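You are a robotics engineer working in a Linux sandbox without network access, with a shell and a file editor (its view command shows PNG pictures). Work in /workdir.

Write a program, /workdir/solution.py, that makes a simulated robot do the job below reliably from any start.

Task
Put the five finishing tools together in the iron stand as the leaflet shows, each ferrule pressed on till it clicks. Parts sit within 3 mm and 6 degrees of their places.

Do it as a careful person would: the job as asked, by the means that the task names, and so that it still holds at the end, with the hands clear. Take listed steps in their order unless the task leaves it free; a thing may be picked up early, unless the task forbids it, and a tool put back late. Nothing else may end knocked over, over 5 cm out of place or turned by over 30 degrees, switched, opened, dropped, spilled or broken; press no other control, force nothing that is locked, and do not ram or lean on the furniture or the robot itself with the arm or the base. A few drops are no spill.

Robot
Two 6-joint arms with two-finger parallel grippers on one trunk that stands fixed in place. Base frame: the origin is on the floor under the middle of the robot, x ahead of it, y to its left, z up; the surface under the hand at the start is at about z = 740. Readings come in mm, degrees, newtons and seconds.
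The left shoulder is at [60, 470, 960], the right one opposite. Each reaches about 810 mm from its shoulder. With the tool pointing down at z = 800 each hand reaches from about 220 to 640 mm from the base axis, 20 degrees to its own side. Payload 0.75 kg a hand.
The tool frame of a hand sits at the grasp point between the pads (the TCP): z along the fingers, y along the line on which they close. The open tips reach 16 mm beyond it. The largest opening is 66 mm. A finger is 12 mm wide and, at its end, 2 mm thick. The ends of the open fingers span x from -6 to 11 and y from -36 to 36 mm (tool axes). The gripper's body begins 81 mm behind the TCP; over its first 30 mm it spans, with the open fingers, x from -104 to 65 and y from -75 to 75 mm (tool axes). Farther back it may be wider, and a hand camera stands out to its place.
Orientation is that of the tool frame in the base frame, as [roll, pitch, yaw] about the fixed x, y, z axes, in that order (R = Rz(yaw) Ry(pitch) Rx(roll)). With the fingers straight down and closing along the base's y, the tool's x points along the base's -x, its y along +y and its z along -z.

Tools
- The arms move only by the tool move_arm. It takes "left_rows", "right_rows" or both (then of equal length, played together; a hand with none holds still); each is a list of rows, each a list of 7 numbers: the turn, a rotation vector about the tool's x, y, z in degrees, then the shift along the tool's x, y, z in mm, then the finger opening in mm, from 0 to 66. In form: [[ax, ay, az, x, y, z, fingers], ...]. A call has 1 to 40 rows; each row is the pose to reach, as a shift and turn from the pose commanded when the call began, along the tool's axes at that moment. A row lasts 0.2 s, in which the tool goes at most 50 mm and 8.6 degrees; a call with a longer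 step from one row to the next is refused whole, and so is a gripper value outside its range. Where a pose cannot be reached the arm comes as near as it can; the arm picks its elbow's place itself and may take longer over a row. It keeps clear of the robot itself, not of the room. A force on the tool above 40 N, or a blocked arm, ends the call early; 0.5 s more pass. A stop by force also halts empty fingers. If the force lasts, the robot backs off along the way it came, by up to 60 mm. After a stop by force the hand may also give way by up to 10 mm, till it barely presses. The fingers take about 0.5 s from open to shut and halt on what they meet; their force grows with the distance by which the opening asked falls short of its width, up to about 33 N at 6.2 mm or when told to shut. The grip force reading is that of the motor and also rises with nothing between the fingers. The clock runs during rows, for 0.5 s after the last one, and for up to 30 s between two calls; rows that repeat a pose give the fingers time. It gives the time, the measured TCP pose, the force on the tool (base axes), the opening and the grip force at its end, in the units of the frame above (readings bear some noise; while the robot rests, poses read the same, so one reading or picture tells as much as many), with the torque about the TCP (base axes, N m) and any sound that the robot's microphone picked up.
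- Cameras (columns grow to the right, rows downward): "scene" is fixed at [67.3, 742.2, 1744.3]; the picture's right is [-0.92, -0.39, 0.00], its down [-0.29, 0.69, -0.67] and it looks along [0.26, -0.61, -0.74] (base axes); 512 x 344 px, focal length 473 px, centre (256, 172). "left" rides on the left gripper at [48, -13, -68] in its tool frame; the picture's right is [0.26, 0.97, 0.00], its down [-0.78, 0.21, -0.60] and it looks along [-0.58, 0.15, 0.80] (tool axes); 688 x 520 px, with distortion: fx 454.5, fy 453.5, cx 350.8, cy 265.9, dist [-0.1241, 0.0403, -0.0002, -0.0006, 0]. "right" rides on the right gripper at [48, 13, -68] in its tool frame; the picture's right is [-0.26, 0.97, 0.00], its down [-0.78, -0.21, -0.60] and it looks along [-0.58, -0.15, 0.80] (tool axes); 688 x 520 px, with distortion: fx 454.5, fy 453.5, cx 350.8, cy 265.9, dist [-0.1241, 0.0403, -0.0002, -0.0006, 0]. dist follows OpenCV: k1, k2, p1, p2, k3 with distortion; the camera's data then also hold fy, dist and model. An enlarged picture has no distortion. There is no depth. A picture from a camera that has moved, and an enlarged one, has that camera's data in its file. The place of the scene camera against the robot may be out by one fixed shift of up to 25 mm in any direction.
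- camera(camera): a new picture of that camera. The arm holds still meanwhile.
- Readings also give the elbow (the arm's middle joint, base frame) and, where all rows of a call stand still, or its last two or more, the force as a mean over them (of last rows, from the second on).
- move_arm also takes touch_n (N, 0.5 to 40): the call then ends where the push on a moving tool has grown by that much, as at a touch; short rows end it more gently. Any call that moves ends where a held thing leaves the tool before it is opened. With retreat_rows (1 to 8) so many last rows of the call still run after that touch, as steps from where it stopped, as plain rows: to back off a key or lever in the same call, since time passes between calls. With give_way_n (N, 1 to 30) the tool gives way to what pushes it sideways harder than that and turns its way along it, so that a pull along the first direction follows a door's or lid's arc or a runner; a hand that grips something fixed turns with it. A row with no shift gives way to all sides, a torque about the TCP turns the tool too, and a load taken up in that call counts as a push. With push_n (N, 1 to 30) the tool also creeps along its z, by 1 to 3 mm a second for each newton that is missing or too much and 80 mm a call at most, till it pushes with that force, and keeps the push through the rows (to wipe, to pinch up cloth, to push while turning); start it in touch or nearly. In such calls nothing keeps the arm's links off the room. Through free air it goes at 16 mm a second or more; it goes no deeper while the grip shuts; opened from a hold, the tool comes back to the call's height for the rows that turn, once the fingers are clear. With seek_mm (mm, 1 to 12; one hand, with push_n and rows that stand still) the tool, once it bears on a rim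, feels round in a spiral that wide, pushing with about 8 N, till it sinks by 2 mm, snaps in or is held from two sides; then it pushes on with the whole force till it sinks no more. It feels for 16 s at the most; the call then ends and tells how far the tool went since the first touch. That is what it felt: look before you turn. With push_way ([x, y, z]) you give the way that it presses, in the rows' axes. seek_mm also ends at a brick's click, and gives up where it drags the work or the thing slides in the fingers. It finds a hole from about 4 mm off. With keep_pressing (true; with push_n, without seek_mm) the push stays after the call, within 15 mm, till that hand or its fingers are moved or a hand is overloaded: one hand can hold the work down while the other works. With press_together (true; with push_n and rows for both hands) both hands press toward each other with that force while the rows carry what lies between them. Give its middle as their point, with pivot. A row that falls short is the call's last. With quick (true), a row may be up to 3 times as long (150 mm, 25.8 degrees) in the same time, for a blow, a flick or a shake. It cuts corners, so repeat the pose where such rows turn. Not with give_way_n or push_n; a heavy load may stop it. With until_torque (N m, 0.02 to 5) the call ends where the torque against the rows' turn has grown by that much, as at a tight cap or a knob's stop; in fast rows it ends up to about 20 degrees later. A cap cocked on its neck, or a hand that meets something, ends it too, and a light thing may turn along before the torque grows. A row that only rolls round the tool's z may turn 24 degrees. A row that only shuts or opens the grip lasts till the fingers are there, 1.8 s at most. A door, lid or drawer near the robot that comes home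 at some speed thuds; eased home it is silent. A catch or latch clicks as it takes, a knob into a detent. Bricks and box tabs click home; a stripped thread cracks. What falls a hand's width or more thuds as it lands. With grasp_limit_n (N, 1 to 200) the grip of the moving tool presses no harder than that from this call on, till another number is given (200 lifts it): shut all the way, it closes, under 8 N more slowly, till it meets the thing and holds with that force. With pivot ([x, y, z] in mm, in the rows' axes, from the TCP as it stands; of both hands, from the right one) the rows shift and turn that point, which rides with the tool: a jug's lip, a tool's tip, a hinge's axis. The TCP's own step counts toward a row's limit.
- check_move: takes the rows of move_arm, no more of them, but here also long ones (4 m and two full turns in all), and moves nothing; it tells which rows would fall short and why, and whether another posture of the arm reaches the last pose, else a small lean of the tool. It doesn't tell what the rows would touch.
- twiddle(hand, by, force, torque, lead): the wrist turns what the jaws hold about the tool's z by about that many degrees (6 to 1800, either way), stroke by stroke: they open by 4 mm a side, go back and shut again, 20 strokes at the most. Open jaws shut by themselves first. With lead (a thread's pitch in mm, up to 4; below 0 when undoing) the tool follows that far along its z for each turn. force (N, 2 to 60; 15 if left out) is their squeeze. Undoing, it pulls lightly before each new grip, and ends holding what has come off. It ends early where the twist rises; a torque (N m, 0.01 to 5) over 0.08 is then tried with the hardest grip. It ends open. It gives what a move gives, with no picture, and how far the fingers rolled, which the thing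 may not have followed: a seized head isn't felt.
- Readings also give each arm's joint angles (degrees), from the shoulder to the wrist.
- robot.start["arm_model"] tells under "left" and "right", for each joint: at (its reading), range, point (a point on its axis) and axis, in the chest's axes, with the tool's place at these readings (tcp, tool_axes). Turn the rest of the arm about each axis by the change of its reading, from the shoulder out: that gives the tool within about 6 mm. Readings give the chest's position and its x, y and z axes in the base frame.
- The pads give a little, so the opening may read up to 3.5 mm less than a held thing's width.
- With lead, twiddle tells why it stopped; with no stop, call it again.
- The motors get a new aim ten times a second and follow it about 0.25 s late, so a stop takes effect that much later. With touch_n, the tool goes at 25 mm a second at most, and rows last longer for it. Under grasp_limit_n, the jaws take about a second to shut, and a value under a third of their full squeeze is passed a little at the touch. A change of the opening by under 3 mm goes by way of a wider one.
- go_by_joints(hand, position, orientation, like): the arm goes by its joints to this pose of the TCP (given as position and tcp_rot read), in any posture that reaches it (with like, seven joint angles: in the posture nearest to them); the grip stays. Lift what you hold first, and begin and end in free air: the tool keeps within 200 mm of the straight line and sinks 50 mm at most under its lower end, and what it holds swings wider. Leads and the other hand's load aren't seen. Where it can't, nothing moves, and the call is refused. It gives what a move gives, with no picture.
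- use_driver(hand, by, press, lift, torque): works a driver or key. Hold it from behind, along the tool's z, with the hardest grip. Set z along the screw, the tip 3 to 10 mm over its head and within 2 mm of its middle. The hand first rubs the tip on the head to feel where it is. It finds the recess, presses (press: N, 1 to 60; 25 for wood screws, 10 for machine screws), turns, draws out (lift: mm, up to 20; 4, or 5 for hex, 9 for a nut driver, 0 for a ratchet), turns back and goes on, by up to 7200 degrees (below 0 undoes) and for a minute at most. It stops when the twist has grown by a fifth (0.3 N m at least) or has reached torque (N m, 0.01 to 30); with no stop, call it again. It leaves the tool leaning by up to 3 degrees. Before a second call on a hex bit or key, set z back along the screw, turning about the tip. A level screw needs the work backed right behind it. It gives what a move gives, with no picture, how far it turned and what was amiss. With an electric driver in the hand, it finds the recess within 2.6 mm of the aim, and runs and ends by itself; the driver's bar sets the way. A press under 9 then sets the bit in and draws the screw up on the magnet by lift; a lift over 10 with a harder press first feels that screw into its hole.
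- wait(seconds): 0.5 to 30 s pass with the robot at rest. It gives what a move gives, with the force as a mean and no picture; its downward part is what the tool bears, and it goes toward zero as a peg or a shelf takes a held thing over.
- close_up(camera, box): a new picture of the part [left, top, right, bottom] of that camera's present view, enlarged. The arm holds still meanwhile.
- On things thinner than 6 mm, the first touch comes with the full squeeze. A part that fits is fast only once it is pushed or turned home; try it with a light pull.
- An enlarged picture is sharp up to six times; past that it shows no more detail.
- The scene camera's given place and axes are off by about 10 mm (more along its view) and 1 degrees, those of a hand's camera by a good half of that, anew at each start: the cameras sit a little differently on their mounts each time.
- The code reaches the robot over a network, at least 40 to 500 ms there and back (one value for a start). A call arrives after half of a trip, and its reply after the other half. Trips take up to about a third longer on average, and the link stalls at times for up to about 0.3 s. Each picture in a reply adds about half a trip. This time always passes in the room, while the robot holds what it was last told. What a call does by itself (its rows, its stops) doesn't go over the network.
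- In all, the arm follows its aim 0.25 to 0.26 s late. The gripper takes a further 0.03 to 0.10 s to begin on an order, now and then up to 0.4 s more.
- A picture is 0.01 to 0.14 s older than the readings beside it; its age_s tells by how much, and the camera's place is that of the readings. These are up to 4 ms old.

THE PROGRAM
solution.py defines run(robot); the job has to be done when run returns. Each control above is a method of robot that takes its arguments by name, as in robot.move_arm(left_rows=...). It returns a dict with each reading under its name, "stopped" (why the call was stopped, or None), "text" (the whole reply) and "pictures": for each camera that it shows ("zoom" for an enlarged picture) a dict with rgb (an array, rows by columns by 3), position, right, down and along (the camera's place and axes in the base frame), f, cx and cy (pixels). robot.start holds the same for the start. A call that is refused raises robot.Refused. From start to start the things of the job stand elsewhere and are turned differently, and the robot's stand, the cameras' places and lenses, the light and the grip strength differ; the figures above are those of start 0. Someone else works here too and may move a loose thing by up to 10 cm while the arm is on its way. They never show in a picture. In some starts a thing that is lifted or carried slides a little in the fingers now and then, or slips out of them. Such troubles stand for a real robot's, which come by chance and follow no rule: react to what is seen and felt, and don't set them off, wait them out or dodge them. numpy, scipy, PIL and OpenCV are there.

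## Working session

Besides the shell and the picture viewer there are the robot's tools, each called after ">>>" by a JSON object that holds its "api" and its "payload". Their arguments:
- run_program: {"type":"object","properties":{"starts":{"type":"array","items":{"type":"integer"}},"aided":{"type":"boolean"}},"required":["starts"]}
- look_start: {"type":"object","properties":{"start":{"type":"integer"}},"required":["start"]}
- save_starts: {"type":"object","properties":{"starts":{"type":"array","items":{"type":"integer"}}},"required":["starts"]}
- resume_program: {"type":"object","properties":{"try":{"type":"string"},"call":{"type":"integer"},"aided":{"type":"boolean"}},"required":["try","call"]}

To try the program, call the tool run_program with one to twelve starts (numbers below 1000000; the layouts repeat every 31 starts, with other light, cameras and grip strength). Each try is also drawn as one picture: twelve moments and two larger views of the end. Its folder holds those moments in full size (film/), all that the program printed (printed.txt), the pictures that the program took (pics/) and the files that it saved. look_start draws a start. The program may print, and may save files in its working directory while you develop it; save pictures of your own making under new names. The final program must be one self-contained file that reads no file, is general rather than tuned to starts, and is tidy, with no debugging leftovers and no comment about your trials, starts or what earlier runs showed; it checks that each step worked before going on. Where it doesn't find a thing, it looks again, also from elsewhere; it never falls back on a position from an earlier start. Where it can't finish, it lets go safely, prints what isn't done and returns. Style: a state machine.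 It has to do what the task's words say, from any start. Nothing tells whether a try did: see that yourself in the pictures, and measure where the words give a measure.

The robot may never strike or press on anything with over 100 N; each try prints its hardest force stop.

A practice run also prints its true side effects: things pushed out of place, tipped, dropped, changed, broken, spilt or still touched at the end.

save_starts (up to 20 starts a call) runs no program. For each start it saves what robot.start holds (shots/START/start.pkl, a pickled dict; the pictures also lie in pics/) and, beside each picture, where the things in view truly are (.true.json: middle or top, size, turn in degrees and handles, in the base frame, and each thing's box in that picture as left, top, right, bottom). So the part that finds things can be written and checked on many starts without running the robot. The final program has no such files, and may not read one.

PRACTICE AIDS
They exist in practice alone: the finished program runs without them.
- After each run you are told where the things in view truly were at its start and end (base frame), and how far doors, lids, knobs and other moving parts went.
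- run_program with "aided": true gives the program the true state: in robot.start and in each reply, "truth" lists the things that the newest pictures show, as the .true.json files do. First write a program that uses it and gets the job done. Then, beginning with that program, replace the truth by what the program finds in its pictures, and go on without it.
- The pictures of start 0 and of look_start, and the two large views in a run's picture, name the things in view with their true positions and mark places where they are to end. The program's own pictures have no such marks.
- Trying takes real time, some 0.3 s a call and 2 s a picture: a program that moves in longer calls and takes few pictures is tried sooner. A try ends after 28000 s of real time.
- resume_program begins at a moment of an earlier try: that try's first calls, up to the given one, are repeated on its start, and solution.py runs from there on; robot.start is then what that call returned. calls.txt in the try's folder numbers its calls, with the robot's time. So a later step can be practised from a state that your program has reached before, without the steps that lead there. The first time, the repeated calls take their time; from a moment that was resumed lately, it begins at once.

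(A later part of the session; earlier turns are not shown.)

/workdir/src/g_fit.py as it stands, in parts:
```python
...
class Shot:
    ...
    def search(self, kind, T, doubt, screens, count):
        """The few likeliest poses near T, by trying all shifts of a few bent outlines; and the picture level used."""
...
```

```bash
cd /workdir && python - <<'E'
import glob,re,collections
c=collections.Counter(); n=0
for f in sorted(glob.glob('runs/0*_start*/log.txt')):
    n+=1; last=None
    for l in open(f):
        m=re.search(r'PICK (\w+)',l)
        if m: last=m.group(1)
        if 'MISHAP' in l and ('slipped' in l or 'slid' in l or 'shifted' in l) or 'left the tool' in l:
            k='slipped' if ('slipped' in l or 'left the tool' in l) else 'slid' if 'slid' in l else 'shifted'
            c[(last,k)]+=1
            if k=='slipped': print(f.split('/')[1],last,l.strip()[:100])
print(n,sorted(c.items(),key=str))
E
```

```text
024_start42 bar [390 t689 c81] MISHAP pick_up the part slipped out
024_start42 bar [391 t690 c81] STOPPED stopped in row 1 (left hand): the held thing left the tool; the commanded pos
026_start94 triangle [121 t327 c150] STOPPED stopped in row 7 (right hand): the held thing left the tool; the commanded p
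027_start111 ring [559 t1030 c236] STOPPED stopped in row 17 (left hand): the held thing left the tool; the commanded 
027_start26 cross [573 t1138 c209] STOPPED stopped in row 24 (right hand): the held thing left the tool; the commanded
027_start26 triangle [636 t1272 c232] STOPPED stopped in row 7 (left hand): the held thing left the tool; the commanded p
029_start129 triangle [594 t1160 c174] STOPPED stopped in row 5 (right hand): the held thing left the tool; the commanded 
029_start131 ring [475 t821 c139] STOPPED stopped in row 7 (left hand): the held thing left the tool; the commanded po
029_start132 bar [608 t1117 c311] STOPPED stopped in row 4 (right hand): the held thing left the tool; the commanded 
030_start139 star [473 t706 c119] STOPPED stopped in row 26 (left hand): the held thing left the tool; the commanded p
030_start139 star [498 t745 c128] STOPPED stopped in row 7 (left hand): the held thing left the tool; the commanded po
030_start139 star [633 t958 c162] STOPPED stopped in row 11 (left hand): the held thing left the tool; the commanded p
030_start139 triangle [768 t1158 c189] STOPPED stopped in row 11 (right hand): the held thing left the tool; the commanded
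031_start153 triangle [684 t1034 c187] STOPPED stopped in row 18 (right hand): the held thing left the tool; the commanded
031_start156 bar [614 t1016 c228] MISHAP pick_up the part slipped out
031_start156 bar [615 t1017 c228] STOPPED stopped in row 1 (left hand): the held thing left the tool; the commanded p
031_start158 bar [526 t972 c168] STOPPED stopped in row 10 (left hand): the held thing left the tool; the commanded p
032_start157 None [1 t850 c1] STOPPED stopped in row 1 (right hand): the held thing left the tool; the commanded pose 
033_start157 None [1 t867 c1] MISHAP recover the part slipped out
033_start157 bar [108 t1076 c29] MISHAP pick_up the part slipped out
033_start157 bar [109 t1077 c29] STOPPED stopped in row 1 (right hand): the held thing left the tool; the commanded p
038_start157 ring [56 t918 c9] STOPPED stopped in row 15 (right hand): the held thing left the tool; the commanded pos
040_start178 star [438 t680 c90] STOPPED stopped in row 9 (left hand): the held thing left the tool; the commanded pos
040_start179 bar [531 t785 c114] STOPPED stopped in row 9 (right hand): the held thing left the tool; the commanded p
040_start180 triangle [669 t1068 c110] MISHAP pick_up the part slipped out
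040_start180 triangle [670 t1069 c110] STOPPED stopped in row 1 (right hand): the held thing left the tool; the commanded 
041_start187 bar [710 t1212 c138] MISHAP press the part slipped out
041_start187 bar [711 t1213 c138] STOPPED stopped in row 1 (right hand): the held thing left the tool; the commanded 
142 [(('bar', 'shifted'), 3), (('bar', 'slipped'), 11), (('cross', 'shifted'), 1), (('cross', 'slid'), 1), (('cross', 'slipped'), 1), (('ring', 'slipped'), 3), (('star', 'shifted'), 2), (('star', 'slipped'), 4), (('triangle', 'shifted'), 2), (('triangle', 'slipped'), 7), ((None, 'slipped'), 2)]
```

```bash
cd /workdir && cp -r src tmp/src_041 && cat src/h_find.py
```

```text
# ---------------------------------------------------------------------------------------------------------------------
# Finding things that are not known yet
# ---------------------------------------------------------------------------------------------------------------------

COLOURS = [colour for colour, _ in TOOLS]
MAP_CORNER, MAP_SIZE = np.array([60.0, -480.0]), (780, 1100)      # 1 mm cells, rows along x
LEVELS = np.array([9, 14, 19, 24, 29, 35, 55, 77, 87, 91, 101, 119, 132, 200])
PLATFORM = 175                                                      # the robot's own platform reaches to this x
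BACK = 570                                                          # up to this x no leaflet stands
WORK_AREA = np.array([[175, -400], [800, 540]])
ANYWHERE = spread((60, 60, 0), (0, 0, 10))                          # the doubt about a thing that is seen anew


def opened(mask, rows, columns=None):
    return cv2.morphologyEx(mask.view(np.uint8), cv2.MORPH_OPEN, np.ones((rows, columns or rows))).view(bool)


def closed(mask, size):
    return cv2.morphologyEx(mask.view(np.uint8), cv2.MORPH_CLOSE, np.ones((size, size))).view(bool)


def signed_distance(mask):
    outside, inside = (cv2.distanceTransform(side.astype(np.uint8), cv2.DIST_L2, 5) for side in (~mask, mask))
    return np.minimum(outside, 500) - np.clip(inside - 1, 0, 500)


def in_work_area(points):
    return ((points[..., :2] > WORK_AREA[0]) & (points[..., :2] < WORK_AREA[1])).all(-1)


def explained(shot, grow):
    """The mask of the fingers and of all known things."""
    return np.any([shot.silhouette(thing, grow) for thing in [shot.fingers, *shot.things] if shot.may_show(thing)], 0)


def rings(shot, height, radii, mask, least):
    """The centres of level rings of some radii at a height, the clearest first."""
    corners = shot.on_level(shot.picture.size * np.array([[0, 0], [0, 1], [1, 0], [1, 1]]), height)[:, :2]
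    low, high = np.maximum(corners.min(0), WORK_AREA[0]), np.minimum(corners.max(0), WORK_AREA[1])
    if (high - low).min() < 30:
        return []
    x, y = np.meshgrid(*map(np.arange, low, high))
    points = np.dstack([x, y, x * 0 + TABLE + height])
    pixels = shot.pixels(points)
    valid = shot.in_view(points) & (sample(mask.view(np.uint8), pixels) > 0)
    field = edge_field(sample(shot.picture.halved(0).tone, pixels)) * valid[..., None]
    offsets = np.stack(np.meshgrid(*[np.arange(-15.0, 16)] * 2), -1).reshape(-1, 2)
    band = sum(np.exp(-(norm(offsets) - radius) ** 2 / 1.2) for radius in radii)
    kernel = (doubled(unit(offsets)) * (band / band.sum())[:, None]).reshape(31, 31, 2)
    score = sum(cv2.filter2D(field[..., k].astype(np.float32), -1, kernel[..., k]) for k in (0, 1))
    peaks = (score > least) & (score == cv2.dilate(score, np.ones((13, 13))))
    return points[peaks][np.argsort(-score[peaks])[:8]]


def blobs(shot, mask, least, most):
    """The patches of a mask whose area lies between two values (square mm), each as its pixels."""
    count, labels, stats, _ = cv2.connectedComponentsWithStats(closed(mask, 5).view(np.uint8))
    for k in np.flatnonzero(stats[1:, cv2.CC_STAT_AREA] > least) + 1:
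        pixels = np.argwhere(labels == k)[:, ::-1]
        middle = shot.on_level(pixels.mean(0), 10)
        if least < len(pixels) / shot.scale(middle) ** 2 < most and in_work_area(middle):
            yield pixels


def best_fit(fits):
    return max(filter(None, fits), key=lambda fit: fit.agreement, default=None)


def try_poses(shot, kind, poses, give, count=2, instead=None):
    """The best fit of a kind from a few of many rough poses; give is how far off they may be, in mm."""
    scored = [(shot.roughly(kind.shape, T), k) for k, T in enumerate(poses)] if len(poses) > count else None
    chosen = [poses[k] for _, k in sorted(scored, reverse=True)[:count]] if scored else poses
    things = [Thing(kind, T) for T in chosen]
    return best_fit(shot.fit(thing, relative_doubt(shot.hand, thing) + thing.freedom * give ** 2 + spread(0.1, 0.1),
                             pinned=True, instead=instead) for thing in things)


def find_stand(shot):
    holes = rings(shot, STAND_HEIGHT - 1, [12.4], ~explained(shot, 2), 0.4)
    pairs = [(a, b) for a, b in itertools.combinations(holes, 2) if abs(norm(b - a) - 50) < 5]
    poses = [pose(rz(heading(b - a)), (*a[:2], TABLE)) @ pose(None, (-x, 0, 0))
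             for a, b in pairs[:3] for x in SOCKETS[:-1]]
    fit = try_poses(shot, STAND, poses, 3, 3)
    if fit and fit.agreement > 0.6 and fit.shown > 0.55 and fit.shares["dark"] > 0.6:
        beyond = apply(fit.pose, [(x, y, STAND_HEIGHT) for x in (-150, 150) for y in (-15, 0, 15)])
        ends = [end[shot.in_view(end) & ~shot.hidden(end, [shot.fingers])] for end in (beyond[:3], beyond[3:])]
        rims = apply(fit.pose, [(x, 0, STAND_HEIGHT) for x in (-120, 120)])
        if any(len(end) > 1 and shot.shares(shot.pixels(end))["dark"] == 0 and shot.in_view(rim)
               and shot.shares(shot.pixels(rim[None]))["dark"] for end, rim in zip(ends, rims)):
            yield fit


def lacquers(fit):
    return {colour: fit.shares[colour] * (0.5 if colour == "white" else 1) for colour in COLOURS}


def find_standing_handles(shot):
    wood = cv2.dilate((shot.painted("wood") & ~explained(shot, 2)).view(np.uint8), np.ones((7, 7))).view(bool)
    for top in rings(shot, HANDLE_LENGTH, [7.5, 3.4], wood, 0.3) if wood.any() else ():
        fit = try_poses(shot, HANDLE, [pose(None, (*top[:2], TABLE))], 1.5)
        if fit and fit.agreement > 0.58 and fit.whole > 0.5 and max(lacquers(fit).values()) > 0.13:
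            yield fit


def steel(fit):
    return sum(fit.shares[name] for name in ("white", "table", "dark", "other")) > 0.85 and fit.shares["white"] > 0.12


def on_bare_table(shot, fit, share):
    """Whether the table shows round so much of a fit."""
    around = apply(fit.pose, fit.kind.shape.middle) + level(circle(fit.kind.shape.radius + 4), 0)
    around = around[shot.in_view(around) & ~shot.hidden(around, shot.poses)]
    return shot.shares(shot.pixels(around))["table"] > share


def find_standing_ferrules(shot):
    for top in rings(shot, 13.5, [9.85, 7.7], ~explained(shot, 2), 0.27):
        fit = try_poses(shot, FERRULE, [pose(None, (*top[:2], TABLE))], 1.5)
        if fit and fit.agreement > 0.55 and fit.whole > 0.7 and steel(fit) and on_bare_table(shot, fit, 0.4):
            yield fit


def placed(shot, pixels, rests, shape, step):
    """Each of some rests, turned every so many degrees and set where a patch of the picture shows."""
    turned = [spin(2, turn) @ rest for rest in rests for turn in np.arange(0, 360, step) * DEG]
    spots = [shot.on_level((pixels.min(0) + pixels.max(0) + 2 * pixels.mean(0)) / 4, apply(T, shape.middle)[2] - TABLE)
             for T in turned]
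    return [shifted(T, (*spot[:2], 0)) for T, spot in zip(turned, spots)]


def find_heads(shot, kinds, leaning):
    masks = shot.painted("yellow", "wood"), shot.painted("yellow"), shot.brass
    for pixels in (patch for mask in masks for patch in blobs(shot, mask & ~explained(shot, 2), 170, 1700)):
        around = cv2.convexHull(pixels)[:, 0] * 1.3 - 0.3 * pixels.mean(0)
        if shot.shares(around)["table"] < 0.2 or shot.shares(pixels)["yellow"] < 0.15:
            continue
        fits = [try_poses(shot, kind, placed(shot, pixels, kind.rests, kind.shape, 15), 3, 1 + (kind.fold == 0))
                for kind in kinds]
        if leaning and max((fit.agreement for fit in fits if fit), default=0) < 0.6:
            for kind in leaning:
                rolls = np.arange(0, 360 / kind.fold, 30) * DEG if kind.fold else [0]
                tilts = np.arange(30, 131, 20) * DEG
                rests = [resting(kind.shape, ry(tilt) @ rz(roll)) for tilt in tilts for roll in rolls]
                fits.append(try_poses(shot, kind, placed(shot, pixels, rests, kind.shape, 20), 6, 4))
        fit = best_fit(fits)
        if fit and fit.agreement > 0.55 and fit.whole > 0.7 and fit.shares["yellow"] + fit.shares["wood"] > 0.5:
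            if shot.misfit(fit.kind.shape, fit.pose) < 0.14:
                yield fit


def best_guise(shot, head, kind):
    """How a head looks most like one of a kind: in one of that kind's rests or, less likely, in any other roll."""
    T, doubt = head.pose, relative_doubt(shot.hand, head) + spread(1.2, 4)
    rolls = sorted([T, *Thing(kind, T).rolled()[1::2]], key=lambda roll: -shot.roughly(kind.shape, roll))
    fits = [(shot.fit(Thing(kind, roll), doubt, instead=head), False) for roll in rolls[:2 - head.loose]]
    for rest in spin(2, heading(T[:3, 2])) @ kind.rests[:-1] if head.loose else ():
        if abs(rest[2, 2] - T[2, 2]) < 0.3:
            shank = apply(rest, 30 * UP)
            rest = shifted(rest, shot.on_level(shot.pixels(apply(T, 30 * UP)), shank[2] - TABLE) - shank)
            fits.append((try_poses(shot, kind, [nearest_alike(kind, rest, T)], 1, instead=head), True))
    guises = [SimpleNamespace(fit=fit, at_rest=at_rest,
                              likeness=fit.agreement - 2 * shot.misfit(kind.shape, fit.pose, head) + 0.1 * at_rest)
              for fit, at_rest in fits if fit]
    return max(guises, key=lambda guise: guise.likeness, default=None)


def find_lying_handles(shot, colours):
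    for colour in colours:
        for pixels in blobs(shot, shot.painted(colour, "wood") & ~explained(shot, 2), 700, 3500):
            fit = try_poses(shot, HANDLE, placed(shot, pixels, HANDLE.rests[1:], HANDLE.shape, 8), 3)
            if fit and fit.agreement > 0.6 and fit.whole > 0.6 and fit.shares[colour] > 0.4:
                yield fit


def find_lying_ferrules(shot):
    for pixels in blobs(shot, shot.painted("white", "dark", "other") & ~explained(shot, 2), 50, 700):
        fit = try_poses(shot, FERRULE, placed(shot, pixels, FERRULE.rests[1:], FERRULE.shape, 20)[:9], 3, 3)
        if fit and fit.agreement > 0.55 and fit.whole > 0.7 and steel(fit) and on_bare_table(shot, fit, 0.5):
            yield fit


def base_line(paper, x, y):
    """How far ahead the leaflets' common base line is at each y: the line that most of their front lies on."""
    front, along = x[paper.argmax(0)][paper.any(0)], y[paper.any(0)]
    support, start, slope = max((np.exp(-((front - start - slope * along) / 4) ** 2).sum(), start, slope)
                                for slope in np.arange(-0.3, 0.31, 0.005) for start in range(530, 760, 2))
    return start + slope * y - 4 if support > 70 else y * 0 + BACK


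class Chart:
    """What else stands on the table, carved from pictures: low clutter, and the leaflets and the wall at the back."""

    def __init__(self, shots=()):
        self.clutter = np.full(MAP_SIZE, 101, np.uint8)
        paper = np.broadcast_to(np.arange(MAP_SIZE[0])[:, None] + MAP_CORNER[0] > BACK, MAP_SIZE)
        if shots:
            self.clutter, paper = self.carve(shots)
        self.clutter[:int(PLATFORM - MAP_CORNER[0])] = 101
        self.wall = signed_distance(paper)
        self.bulky = opened(self.clutter > 0, 19)
        self.blocks = []
        tall = opened((self.clutter > 20) & ~paper, 25).view(np.uint8)
        for outline in cv2.findContours(tall, cv2.RETR_EXTERNAL, cv2.CHAIN_APPROX_SIMPLE)[0]:
            middle, sizes, turn = cv2.minAreaRect(outline)
            if 0.8 * np.prod(sizes) < cv2.contourArea(outline) < 15000:
                corners = cv2.boxPoints((middle, np.subtract(sizes, 5), turn))[:, ::-1] + MAP_CORNER
                shape = Shape().solid(level(corners, TABLE), level(corners, TABLE + 25))
                self.blocks.append(Thing(Kind("block", shape), np.eye(4)))

    def clear(self, thing):
        """Small clutter where a known thing lies is that thing itself, or its shadow."""
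        near = np.zeros(MAP_SIZE, np.uint8)
        cv2.circle(near, np.rint(thing.middle[:2] - MAP_CORNER).astype(int)[::-1], 30, 1, -1)
        self.clutter[near.view(bool) & ~self.bulky] = 0

    @staticmethod
    def carve(shots):
        views = []
        for shot in shots:
            shot.hand.q, q = shot.q, shot.hand.q
            shot.settle()
            table = opened(shot.painted("table"), 3)
            marks = np.where(table, 1, np.where(shot.painted("white"), 6, 2)) * ~explained(shot, 4)
            views.append((shot, marks.astype(np.uint8)))
            shot.hand.q = q

        def marks_at(points):
            result = np.zeros(len(points), np.uint8)
            for shot, marks in views:
                some = np.flatnonzero(shot.in_view(points))
                result[some] |= sample(marks, shot.pixels(points[some]), cv2.INTER_NEAREST)
            return result

        cells = np.stack(np.mgrid[0.5:MAP_SIZE[0]:2, 0.5:MAP_SIZE[1]:2], -1) + MAP_CORNER
        ground = marks_at(level(cells.reshape(-1, 2), TABLE + 2)).reshape(cells.shape[:2])
        solid = opened(ground % 4 == 2, 3)
        heights = np.zeros(solid.shape, np.uint8)
        for top in LEVELS[LEVELS < 30]:
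            heights[solid] = top
            solid[solid] = marks_at(level(cells[solid], TABLE + top)) % 2 == 0
        paper = Chart.leaflets(ground, cells[:, 0, 0], cells[0, :, 1])
        return [layer.repeat(2, 0).repeat(2, 1) for layer in (heights, paper)]

    @staticmethod
    def leaflets(ground, x, y):
        """The cells under the leaflets and the wall: all behind the base line where no table is to be seen."""
        white = opened(closed(ground == 6, 3), 5, 21) & (np.cumsum(ground % 2, 0) > 20) & (x[:, None] > 520)
        line = base_line(white, x, y)
        table = closed(opened(ground % 2 == 1, 3), 31)
        before = (x[:, None] > line - 200) & (x[:, None] < line)
        elsewhere = ((ground > 0) & before).sum(0) > 4 * (table & before).sum(0) + 20       # past the table's end
        paper = opened((x[:, None] > line + 100 * elsewhere) & (white | ~table), 5, 11)
        return np.logical_or.accumulate(paper, 0)


# ---------------------------------------------------------------------------------------------------------------------
# The world: all that the pictures have told
# ---------------------------------------------------------------------------------------------------------------------

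class World:
    def __init__(self, robot):
        self.belief = Belief()
        self.hands = [Hand(robot, side, self.belief) for side in SHOULDERS]
        self.things = []
        self.label_evidence = 0.0
        self.chart = Chart()

    def all(self, kind, colour=None):
        return [thing for thing in self.things if thing.kind is kind and colour in (None, thing.colour)]

    @property
    def stand(self):
        return next(iter(self.all(STAND)), None)

    @property
    def stand_known(self):
        return self.stand is not None and self.label_evidence > 1.5

    def forget(self, thing):
        self.things.remove(thing)
        self.belief.remove(thing)
        self.label_evidence *= thing.kind is not STAND

    def put(self, thing, T, give, holder=None, fitted=False):
        """Notes that a thing has been taken up, set down or fitted, at a pose that may be off by so much freedom."""
        thing.holder, thing.fitted = holder, fitted
        thing.local = inv(holder.tool()) @ T if holder else T
        thing.misses, thing.failed_grips = 0, []
        self.belief.reset(thing, thing.freedom * give ** 2)

    def draw_chart(self, shots):
        self.chart = Chart(shots)
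        for thing in self.things:
            self.chart.clear(thing)

    def anchor(self):
        """From now on the stand counts as the fixed point, and all else is in doubt against it."""
        self.belief.update(lambda: (np.zeros(6), self.stand.rows(self.belief)), np.linalg.inv(spread(0.02, 0.01)))

    def digest(self, hand, data):
        """Brings the belief up to date with a picture."""
        shot = Shot(hand, data, self.things, self.chart.blocks)
        hand.note_view()
        shot.settle()
        if hand.finger_views < 3 and not hand.load:
            hand.finger_views += bool(self.track(shot, shot.fingers))
        order = sorted(self.things, key=lambda thing: (thing.misses, thing.hits < 2, -thing.kind.shape.radius))
        shot.fits = {thing: self.track(shot, thing) for thing in order if shot.may_show(thing)}
        for thing in order:
            if thing.misses >= min(thing.hits, 2) and thing.loose:
                self.forget(thing)
        shot.settle()
        if shot.fits.get(self.stand):
            self.read_label(shot)
        return shot

    def track(self, shot, thing):
        """Finds a known thing in a picture where it was, or else near it if it fits clearly better there."""
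        doubt = 2 * relative_doubt(shot.hand, thing) + spread(0.15, 0.15)
        fit = shot.fit(thing, doubt + slack_of(thing) * 0.3 ** 2, 2)
        if thing is shot.hand.load or thing.fitted and fit and fit.shown > 0.6 and fit.count > 150:
            fit = self.follow_turn(shot, thing, fit, doubt)
        if not fit or not fit.telling:
            return None
        for give in () if thing is shot.fingers else (3.5, 7) if thing.holder else (3.5,):
            wider = None if fit.good else shot.fit(thing, doubt + slack_of(thing) * give ** 2, 2)
            if wider and wider.good and wider.agreement > fit.agreement + 0.1:
                fit = wider
        if fit.good or thing.holder and fit.agreement > 0.4:
            self.absorb(shot, thing, fit)
            return fit
        covered = thing.loose and thing.hits > 1 and fit.shares["table"] < 0.3
        plain = fit.whole > (0.3 if thing.holder else 0.6) and fit.count > 50
        thing.misses += plain and fit.agreement < 0.42 and not covered
        return None

    def follow_turn(self, shot, part, fit, doubt):
        """Where a part fits poorly, tries it swung a little between the fingers, then rolled, then swung far."""
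        stages = [(0.82, part.swung(2, 4.2), 0.6, 0.04), (0.5, part.rolled(), 1.5, 0.14),
                  (0.5, part.swung(16, 10.5), 1.5, 0.14)]
        score = lambda fit: fit.balanced if part.holder else fit.agreement
        for enough, poses, give, gain in stages:
            so_far = max(score(fit) if fit and fit.telling else 0, 0.42)
            if so_far < enough:
                wider = doubt + slack_of(part) * give ** 2
                fits = filter(None, (shot.fit(Thing(part.kind, T), wider, 2, instead=part) for T in poses))
                best = max((other for other in fits if other.telling and other.in_place), key=score, default=None)
                if best and score(best) > so_far + gain:
                    fit, part.local = best, part.local @ inv(part.pose) @ best.expected
                    self.belief.loosen(part, part.freedom * give ** 2)
        return fit

    def absorb(self, shot, thing, fit):
        """Updates the belief by a fit. What is too surprising is put down to the thing having given."""
        gives = [0, 0.2, 0.5, 1.2, 3, 7] if thing in self.things else [0]
        surprises = [fit.surprise(shot.hand, thing, slack_of(thing) * give ** 2) for give in gives]
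        k = next(k for k, surprise in enumerate(surprises) if surprise < max(18, surprises[-1] + 10))
        if gives[k]:
            self.belief.loosen(thing, thing.freedom * gives[k] ** 2)
        self.belief.update(fit.observer(shot.hand, thing), fit.information / max(surprises[k] / 12, 1))
        thing.hits, thing.misses = thing.hits + 1, 0
        if thing.loose:
            self.keep_on_table(thing)
        if thing.kind is HANDLE:
            thing.likeness = {colour: thing.likeness.get(colour, 0) + share for colour, share in lacquers(fit).items()}
            thing.colour = max(thing.likeness, key=thing.likeness.get)
        shot.settle()

    def keep_on_table(self, part):
        """No part reaches into the table."""
        corners = part.kind.shape.corners
        for _ in range(2):
            lowest = corners[(corners @ part.pose[2, :3]).argmin()]
            sunk = lambda: TABLE - apply(part.pose, lowest)[2:]
            rows = lambda: transport(part.pose[:3, :3] @ lowest)[2:3] @ part.rows(self.belief)
            if sunk() > 1:
                self.belief.update(lambda: (sunk(), rows()), np.eye(1) / 0.6 ** 2)

    def read_label(self, shot):
        """Turns the stand's frame so that the label is where it belongs."""
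        stand = self.stand
        for sign, T in ((1, stand.pose), (-1, stand.pose @ spin(2, np.pi))):
            points = apply(T, LABEL)
            facing = -unit(shot.eye - points.mean(0)) @ T[:3, 1]
            points = points[shot.in_view(points) & ~shot.hidden(points, shot.screens(stand, T))]
            if facing * shot.scale(T[:3, 3]) > 0.35 and len(points) > 15:
                light = sample(shot.picture.tone, shot.pixels(points)).mean(-1)
                beside = apply(T, LABEL + [44, 0, 0])
                beside = beside[shot.in_view(beside) & ~shot.hidden(beside, shot.screens(stand, T))]
                if len(beside) > 10:
                    contrast = np.median(light) - np.median(sample(shot.picture.tone, shot.pixels(beside)).mean(-1))
                    self.label_evidence += sign * np.clip(contrast / 25 - 1, -1, 1)
        if self.label_evidence < 0:
            stand.local, self.label_evidence = stand.local @ spin(2, np.pi), -self.label_evidence

    def identify(self, shot, head):
        """Weighs which motif a head bears and takes the likeliest. What looks like none of them is no head."""
        T = head.pose
        if shot.hidden(apply(T, level(circle(10, 12), 48)), shot.screens(head, T)).mean() > 0.3:
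            return
        guises = {kind: best_guise(shot, head, kind) for kind in HEADS.values()}
        if not all(guise and guise.fit.shown > 0.45 for guise in guises.values()):
            return
        if max(guise.fit.agreement for guise in guises.values()) < 0.45:
            if not head.close_looks and head.loose:
                self.forget(head)
            return
        for kind, guise in guises.items():
            head.likeness[kind] = head.likeness.get(kind, 0) + guise.likeness * min(shot.scale(head.middle), 6)
        head.close_looks += 1
        best = max(guises, key=lambda kind: head.likeness[kind] - min(self.claim(kind, head), 1.2 * head.close_looks))
        guise, tracked = guises[best], shot.fits[head].agreement if shot.fits.get(head) else 0.45
        if best is not head.kind or guise.fit.agreement > tracked + (-0.03 if guise.at_rest else 0.05):
            head.kind, head.local = best, head.local @ inv(T) @ guise.fit.expected
            if guise.at_rest:
                self.belief.reset(head, head.freedom + ANYWHERE)
            else:
                self.belief.loosen(head, spread(1.2, 4))
            self.absorb(shot, head, guise.fit)

    def claim(self, kind, head):
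        """How much it speaks against a motif for a head that another one seems to bear it."""
        return max((other.lead / 2 for other in self.all(kind) if other.close_looks and other is not head), default=0)

    def discover(self, shot, thorough=False):
        """Adds what a picture shows beyond the known things."""
        colours = [colour for colour in COLOURS if not self.all(HANDLE, colour)]
        heads = [kind for kind in HEADS.values() if not self.all(kind)]
        finders = [find_stand(shot) if not self.stand else (), find_standing_handles(shot),
                   find_lying_handles(shot, colours) if thorough else (),
                   find_heads(shot, HEADS.values(), heads if thorough else []), find_standing_ferrules(shot),
                   find_lying_ferrules(shot) if thorough and len(self.all(FERRULE)) < 5 else ()]
        for fit in itertools.chain(*finders):
            thing = Thing(fit.kind, fit.expected)
            if all(norm(other.middle - thing.middle) > 9 for other in self.things):
                self.things.append(thing)
                self.belief.add(thing, thing.freedom * 5 ** 2 + ANYWHERE)
                self.absorb(shot, thing, fit)
                self.chart.clear(thing)
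```

```bash
cd /workdir && cat src/e_models.py src/f_belief.py; cat build.py
```

```text
# ---------------------------------------------------------------------------------------------------------------------
# The things. A part's frame has z along its axis, from its lower end as it sits in the stand.
# ---------------------------------------------------------------------------------------------------------------------

TOOLS = [("red", "star"), ("yellow", "ring"), ("green", "bar"), ("blue", "cross"), ("white", "triangle")]
SOCKETS = [-100.0, -50.0, 0.0, 50.0, 100.0]     # along the stand's x, from the label, which is on its -y side
LABEL = np.array([(x, -24, z) for x in range(-115, -80, 4) for z in (12, 14, 19, 24, 26)], float)
STAND_HEIGHT, SOCKET_DEPTH = 34.0, 24.0
HANDLE_LENGTH, TENON_LENGTH, TANG_LENGTH = 90.0, 13.4, 20.0
PINCH = np.array([3.8, 0.0, 12.5])              # where the finger tips bear on a part (tool frame)
HEADINGS = np.arange(60) * 6 * DEG


def polygon(radius, count, first=90):
    return circle(radius, count) @ rz(first * DEG)[:2, :2].T


def stand_shape():
    rings = [level(rectangle(250, 48), 2.8), level(rectangle(250, 48), 33.2), level(rectangle(248.4, 46.4), 34)]
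    shape = Shape().loft(rings, creases=(1,))
    for x in SOCKETS:
        shape.rim(12.4, 32.8, centre=(x, 0))
    return shape.solid(rings[0], level(rectangle(250, 48), 32.5))


def handle_shape():
    shoulder = HANDLE_LENGTH - TENON_LENGTH
    body = [(10.9, 0), (11.8, 0.8), (11.8, 52), (11.3, 60), (10.25, 67), (9.9, 71), (9.9, shoulder)]
    tenon = [(7.5, shoulder), (7.5, HANDLE_LENGTH)]
    shape = Shape().turned(body + tenon, creases=(7,)).rim(3.37, HANDLE_LENGTH)
    return shape.turned_solid(body).turned_solid(tenon)


def ferrule_shape():
    shape = Shape().turned([(9.84, 0), (9.84, 13.5)], creases=(0, 1))
    shape.rim(7.73, 13.5, wall=1).rim(7.73, 0, facing=-1, wall=1)
    for k in range(12):
        shape.solid(*[level(circle(r, 12)[[k - 1, k]], z) for r in (8.0, 9.9) for z in (0, 13.5)])
    return shape


def head_shape(motif, plate, bore=None):
    tang = [(1.1, 0.25), (2.1, 0.85), (2.7, 1.8), (2.95, 2.95), (2.95, TANG_LENGTH)]
    shank = [(6.5, TANG_LENGTH), (6.5, 38.1)]
    root = polygon(6.5, len(plate), heading(plate[0] + plate[1]) / DEG - 180 / len(plate))
    flare = [level(root, 38.1), level(plate, 45), level(plate, 48)]
    face = [level(motif, 48), level(motif, 51.1)]
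    shape = Shape().turned(tang + shank, creases=(4, 5, 6)).loft(flare, creases=(2,)).loft(face, creases=(0, 1))
    if bore:
        shape.rim(bore, 51.1)
    shape.turned_solid(tang).turned_solid(shank).solid(*flare)
    for ends in zip(motif, np.roll(motif, 1, 0)) if len(motif) in (10, 12) else [motif]:
        shape.solid(*[level(np.r_[ends, [[0, 0]]], z) for z in (48, 51.1)])
    return shape


def blunted(outline, cut):
    ends = [outline + cut * unit(np.roll(outline, way, 0) - outline) for way in (1, -1)]
    return np.stack(ends, 1).reshape(-1, 2)


def star_outline(outer, inner):
    return np.stack([polygon(outer, 5), polygon(inner, 5, 126)], 1).reshape(-1, 2)


def cross_outline(length, width):
    arm = np.array([[length, -width], [length, width], [width, width]])
    return np.concatenate([arm @ rz(k * np.pi / 2)[:2, :2].T for k in range(4)])


def finger_rings(side):
    sections = [(-19.4, 18.76, 5.0, 24.5, -35), (-1.08, 8.77, -0.11, 1.74, 15.82)]
    return [level(np.array([[x1, y0], [x1, y1], [x0, y1], [x0, y0]])[::side] * [1, side], z)
            for x0, x1, y0, y1, z in sections]


@lru_cache(64)
def finger_shape(opening):
    """Both fingers, as far as the hand's camera sees them."""
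    shape = Shape()
    for side in (1, -1):
        rings = [ring + [0, side * opening / 2, 0] for ring in finger_rings(side)]
        root = level(rectangle(54, 25) + [2, side * (opening / 2 + 18.5)], -44)
        shape.loft(rings).solid(*rings).solid(rings[0], root, root - 14 * UP)
    shape.edges = shape.edges[shape.edges[:, [2, 5]].min(1) > -22]
    return shape


def finger_points():
    """Points on the +y finger of the shut gripper, each with the room that it needs."""
    base, tip = finger_rings(1)
    points = []
    for z in (15.8, 12, 8, 3, -3, -10, -18, -26, -35, -46, -60):
        a, b, c, d = tip + (base - tip) * (15.82 - max(z, -46)) / 50.82
        ring = np.r_[[a, d], np.linspace(b, c, 3 + int((16 - z) / 24))]
        points.append(np.c_[ring[:, :2], np.full(len(ring), z), np.full(len(ring), 0.05 * (16 - z))])
    return np.concatenate(points)


FINGER = finger_points()
PADS = np.linspace(*[np.linspace(ring[0], ring[3], 3) for ring in finger_rings(1)], 15)[6:].reshape(-1, 3)
SHUT_FINGERS = hull_planes(np.concatenate([ring[1:3] * [1, side, 1] for ring in finger_rings(1) for side in (1, -1)]))
GRIPPER = np.array([(x, y, -89, 16) for x in (-7, 9) for y in range(-65, 66, 13)]
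                   + [(x, y, z, 17) for x, z in ((-100, -122), (-87, -116), (-73, -110)) for y in (-13, 0, 13)]
                   + [(26, 0, -94, 16), (42, 0, -90, 17), (56, 14, -82, 19), (56, -14, -82, 19), (-12, 0, -118, 34),
                      (-48, 0, -115, 23), (-90, 0, -135, 28), (0, 0, -152, 45), (0, 0, -200, 48)], float)


def gripper_balls(opening):
    finger = FINGER + [0, opening / 2, 0, 0]
    return np.r_[finger, finger * [1, -1, 1, 1], GRIPPER]


def resting(shape, R):
    """The pose of a shape that is turned by R and rests on the table, with its middle over the origin."""
    middle = R @ shape.middle
    return pose(R, [-middle[0], -middle[1], TABLE - (shape.corners @ R[2]).min()])


def lying(shape, roll, balance):
    """How a shape comes to rest on its side, given the height of its centre of mass."""
    options = [resting(shape, ry(tilt * DEG) @ rz(roll * DEG)) for tilt in range(70, 91)]
    return min(options, key=lambda T: apply(T, [0, 0, balance])[2])


def tolerance(aside, height, tilt, turn):
    return np.array([aside, aside, height, tilt * DEG, tilt * DEG, turn * DEG])


@dataclass(eq=False)
class Kind:
    name: str
    shape: Shape
    rests: list = ()                # the poses in which it rests on the table, the usual one first
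    fold: int = 1                   # how many turns about its axis look alike; 0 for all


@dataclass(eq=False, kw_only=True)
class Part(Kind):
    grip: float                     # the height at which the fingers take it
    width: float                    # its width there
    grip_tolerance: np.ndarray
    lean_range: np.ndarray          # the angles between the fingers and its axis at which it can be held
    leans: np.ndarray               # those at which it can be fitted
    seat: float                     # the height of its place on its bearer
    depth: float                    # how deep the two engage
    safe_depth: float               # from which depth on it may be let go
    capture: float                  # how far off the middle it still goes in

    def __post_init__(self):
        self.natural_lean = np.arccos(self.rests[0][2, 2])
        self.most_askew = 0.6 if self.natural_lean else 0.35
        self.grasps = self.grasp(*np.meshgrid(self.leans, [0, np.pi], HEADINGS, indexing="ij"))
        self.fouling = np.where(self.fouls(self.grasps, self.width + 0.8), np.inf, 0)

    def grasp(self, lean, roll, around):
        """Tool poses in the part's frame. Rolled by 0 the camera is below the fingers, by pi above them."""
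        tools = spin(2, around) @ spin(1, np.pi - lean) @ spin(2, roll) @ pose(None, -PINCH)
        tools[..., 2, 3] += self.grip - np.clip(self.leans[0] - lean, 0, 0.3) * 17      # steep ones shun a flare
        return tools

    def fouls(self, grasps, opening):
        """Whether the fingers' inner faces would meet the part at an opening."""
        pads = PADS + [0, opening / 2, 0]
        return self.shape.distance(apply(grasps, np.r_[pads, pads * [1, -1, 1]])).min(-1) < 0


def alike(kind, T):
    """The poses that look like T, turned about the part's axis."""
    return T @ spin(2, HEADINGS[::len(HEADINGS) // kind.fold if kind.fold else 1])


def nearest_alike(kind, T, other):
    poses = alike(kind, T)
    return poses[np.trace(inv(other) @ poses, axis1=1, axis2=2).argmax()]


def head_kind(name, fold, rolls, *outlines):
    shape = head_shape(*outlines)
    return Part(name, shape, [lying(shape, roll, 34) for roll in rolls] + [resting(shape, ry(np.pi))], fold,
                grip=29, width=13, grip_tolerance=tolerance(1.1, 0.8, 2.2, 3),
                lean_range=np.array([30, 140]) * DEG, leans=np.arange(63, 92, 7) * DEG,
                seat=HANDLE_LENGTH - TANG_LENGTH, depth=TANG_LENGTH, safe_depth=12, capture=1.3)


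def round_kind(name, shape, **details):
    return Part(name, shape, [resting(shape, np.eye(3)), resting(shape, ry(np.pi / 2))], 0, **details)


STAND = Kind("stand", stand_shape(), [pose(None, (0, 0, TABLE))])
HANDLE = round_kind("handle", handle_shape(), grip=56, width=23.5, grip_tolerance=tolerance(1.6, 2, 3, 4),
                    lean_range=np.array([0, 84]) * DEG, leans=np.arange(0, 81, 8) * DEG,
                    seat=STAND_HEIGHT - SOCKET_DEPTH, depth=SOCKET_DEPTH, safe_depth=14, capture=2.4)
FERRULE = round_kind("ferrule", ferrule_shape(), grip=8.5, width=19.7, grip_tolerance=tolerance(1.1, 1, 2.2, 5),
                     lean_range=np.array([0, 74]) * DEG, leans=np.arange(0, 71, 7) * DEG,
                     seat=HANDLE_LENGTH - TENON_LENGTH, depth=TENON_LENGTH, safe_depth=4, capture=0.75)
HEADS = {kind.name: kind for kind in (
    head_kind("star", 5, [90], star_outline(13, 5.55), blunted(polygon(14.4, 5), 0.7)),
    head_kind("ring", 0, [0], circle(11.7), circle(12.5), 7.0),
    head_kind("bar", 2, [90, 0], rectangle(30, 6.2), rectangle(32, 7.4)),
    head_kind("cross", 4, [0, 45], cross_outline(12, 3), np.delete(cross_outline(13, 3.7), [2, 5, 8, 11], 0)),
    head_kind("triangle", 3, [90], polygon(13.5, 3), blunted(polygon(15.2, 3), 0.8)))}
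TANGS = {name: replace(kind, grip=10.5, width=5.9) for name, kind in HEADS.items()}     # held so, only to move them
# ---------------------------------------------------------------------------------------------------------------------
# The belief: where hands, cameras and things truly are, kept in one Kalman filter
# ---------------------------------------------------------------------------------------------------------------------

def spread(shift, turn):
    """The covariance of a nudge, from its standard deviations in mm and in degrees."""
    return np.diag(np.r_[np.broadcast_to(shift, 3), np.broadcast_to(turn, 3) * DEG] ** 2)


def transport(lever):
    """Turns a nudge about one point into the same nudge about the point that lies so far off."""
    A = np.eye(6)
    A[:3, 3:] = np.cross(lever, np.eye(3))
    return A


def in_axes(R):
    return np.kron(np.eye(2), R)


class Belief:
    def __init__(self):
        self.P = np.zeros((0, 0))
        self.members = []

    def add(self, member, covariance):
        member.block = slice(len(self.P), len(self.P) + len(covariance))
        self.P = np.pad(self.P, (0, len(covariance)))
        self.P[member.block, member.block] = covariance
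        self.members.append(member)

    def remove(self, member):
        self.P = np.delete(np.delete(self.P, member.block, 0), member.block, 1)
        self.members.remove(member)
        start = 0
        for other in self.members:
            other.block = slice(start, start + other.block.stop - other.block.start)
            start = other.block.stop

    def loosen(self, member, covariance):
        self.P[member.block, member.block] += covariance

    def reset(self, member, covariance):
        self.P[member.block] = self.P[:, member.block] = 0
        self.loosen(member, covariance)

    def rows(self, member, J):
        H = np.zeros((len(J), len(self.P)))
        H[:, member.block] = J if member in self.members else 0
        return H

    def update(self, observe, information):
        """An iterated Kalman step. observe() gives what is still unexplained, and its Jacobian."""
        done = np.zeros(len(self.P))
        for _ in range(3):
            rest, H = observe()
            gain = self.P @ H.T @ np.linalg.solve(information @ H @ self.P @ H.T + np.eye(len(H)), information)
            step = gain @ (rest + H @ done) - done
            done += step
            for member in self.members:
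                member.correct(step[member.block])
        self.P -= gain @ H @ self.P
        self.P = (self.P + self.P.T) / 2


class Hand(Arm):
    """An arm with the errors of its readings: joint offsets, local drift, flex, its base and its camera's mount."""

    DRIFT = np.array([0.03, 0.04, 0.05, 0.08, 0.08, 0.08]) * DEG
    DOUBT = np.r_[np.array([1, 1, 1, 3, 3, 3.5]) * DEG, DRIFT, [0.25] * 6, 5, 5, 1.5, 0.6 * DEG, 0.6 * DEG, 0,
                  [6] * 3, [0.6 * DEG] * 3]

    def __init__(self, robot, side, belief):
        super().__init__(robot, side)
        self.belief = belief
        self.offsets, self.drift, self.flex = np.zeros((3, 6))
        self.origin = self.base
        self.lens = Picture(robot.start["pictures"][side])
        self.mount = inv(links(self.base, self.q)[-1]) @ self.lens.given
        self.seen_at = self.q
        self.table_tint = None      # as its camera shows it
        self.finger_views = 0
        self.load = None
        self.hold = 0.0             # the opening at which the load is known to be held
        belief.add(self, np.diag(self.DOUBT ** 2))

    @property
    def slipped(self):
        return bool(self.load) and self.width < 1.8

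    def correct(self, step):
        self.offsets, self.drift = self.offsets + step[:6], self.drift + step[6:12]
        self.flex = self.flex + step[12:18]
        self.origin, self.mount = nudged(self.origin, step[18:24]), nudged(self.mount, step[24:])

    def frames(self, q):
        return links(self.origin, q + self.offsets + self.drift + self.flex * sag(q))

    def tool(self, q=None):
        return self.frames(self.q if q is None else q)[-1]

    def joints(self, T):
        """The readings at which the tool truly has a pose."""
        q = joints_for(self.origin, T) - self.offsets - self.drift
        return q - self.flex * sag(q)

    def tool_rows(self, point):
        """How the errors nudge the tool about a point."""
        J = self.motion(point)
        return self.belief.rows(self, np.c_[J, J, J * sag(self.q), transport(point - self.origin[:3, 3]), J * 0])

    def motion(self, point):
        """How each joint nudges the tool about a point."""
        frames = self.frames(self.q)
        return transport(point - frames[-1][:3, 3]) @ jacobian(frames)

    def camera(self):
        return self.tool() @ self.mount

    def camera_rows(self, point):
        J = transport(point - self.camera()[:3, 3]) @ in_axes(self.tool()[:3, :3])
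        return self.tool_rows(point) + self.belief.rows(self, np.c_[np.zeros((6, 24)), J])

    def note_view(self):
        """The drift holds only near the posture in which it was seen."""
        keep = 0.98 * np.exp(-norm(self.q - self.seen_at) / (25 * DEG))
        self.seen_at, self.drift = self.q, self.drift * keep
        rows = slice(self.block.start + 6, self.block.start + 12)
        self.belief.P[rows] *= keep
        self.belief.P[:, rows] *= keep
        fresh = self.DOUBT ** 2 * 0.006 ** 2 * (1 - keep)
        fresh[6:12] = self.DRIFT ** 2 * (1 - keep ** 2)
        self.belief.loosen(self, np.diag(fresh))


class Thing:
    """Something on the table, in the stand or, with a holder, in a hand. Its pose is then in the tool's frame."""

    def __init__(self, kind, T, colour=None):
        self.kind, self.local, self.colour = kind, T, colour
        self.hits = self.misses = 0         # how often pictures showed it, and how often they have not since
        self.likeness = {}                  # the evidence for each motif of a head, or each colour of a handle
        self.close_looks = self.relays = self.troubles = 0
        self.failed_grips = []              # the tool poses at which it could not be taken where it is now
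        self.source = T                     # how it lay when it was last taken from the table
        self.clicked = False
        self.holder = None
        self.fitted = False
        self.block = slice(0, 0)            # its place in the belief

    @property
    def name(self):
        return f"{self.colour or ''} {self.kind.name}".strip()

    @property
    def certain(self):
        return self.hits > 1 and (self.close_looks > 0 or self.kind.name not in HEADS)

    @property
    def lead(self):
        """By how much more a head looks like its kind than like any other."""
        return max(self.likeness[self.kind] - sorted(self.likeness.values())[-2], 0)

    @property
    def loose(self):
        return not (self.holder or self.fitted or self.kind is STAND)

    @property
    def pose(self):
        return self.holder.tool() @ self.local if self.holder else self.local

    @property
    def middle(self):
        return apply(self.pose, self.kind.shape.middle)

    @property
    def freedom(self):
        """The covariance of how it may give by about a mm."""
        if self.holder:
            lever = transport(self.local[:3, 3] - PINCH)
            return lever @ spread((1, 0.3, 1), (1.5, 3.5, 1.5)) @ lever.T
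        if self.fitted:
            return spread((0.3, 0.3, 0.25), (0.15, 0.15, 3))
        if self.kind is STAND:
            return spread((1, 1, 0.005), (0.002, 0.002, 0.5))
        if abs(self.local[2, 2]) > 0.97:
            return spread((1, 1, 0.01), (0.02, 0.02, 4))
        if self.kind.name not in HEADS:
            return spread((1, 1, 0.03), (0.1, 0.1, 2.5))
        return spread((1, 1, 0.3), (1.5, 1.5, 2.5))

    def swung(self, count, step):
        """Its poses when turned by up to so many steps of degrees about the line on which its holder closes."""
        swings = spin(1, np.arange(-count, count + 1) * step * DEG, PINCH) @ pose(None, -PINCH)
        return self.holder.tool() @ swings @ self.local if self.holder else ()

    def rolled(self):
        """Its poses that look different when it is turned about its own axis."""
        period = 2 * np.pi / (self.kind.fold or len(HEADINGS))
        return self.pose @ spin(2, wrap(HEADINGS[1:round(period / HEADINGS[1])], period))

    def caught(self):
        """Its pose after sliding along its axis to where it is as narrow as the fingers now are."""
        pad = np.array([(self.holder.width / 2 + 1.2, 0, apply(inv(self.local), PINCH)[2] + z) for z in (-4, 4)])
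        free = [slide for slide in range(-40, 41) if self.kind.shape.distance(pad + slide * UP).min() > 0]
        return self.pose @ pose(None, -min(free, key=abs, default=0) * UP)

    def shifted_from(self, local):
        """Whether it lies much otherwise in the fingers than it did."""
        return norm(gap(local, self.local)[3:]) > 9 * DEG or norm(apply(inv(local) - inv(self.local), PINCH)) > 7

    def correct(self, step):
        axis = self.local[:3, 2]
        idle = axis * (axis @ step[3:]) * (self.kind.fold == 0)       # a round thing's spin cannot be seen
        self.local = nudged(self.local, step - np.r_[0, 0, 0, idle])

    def rows(self, belief):
        """How the errors nudge it."""
        if not self.holder:
            return belief.rows(self, np.eye(6))
        return self.holder.tool_rows(self.pose[:3, 3]) + belief.rows(self, in_axes(self.holder.tool()[:3, :3]))
# python build.py [dev]: concatenates src/*.py into solution.py; dev adds the logger
import glob,sys
text='\n\n'.join(open(f).read() for f in sorted(glob.glob('/workdir/src/*.py')))
if 'dev' in sys.argv: text+='\n\n'+open('/workdir/dev/devlog.py').read()
if 'resume' in sys.argv: text+='\n\n'+open('/workdir/dev/resume.py').read()
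open('/workdir/solution.py','w').write(text)
```

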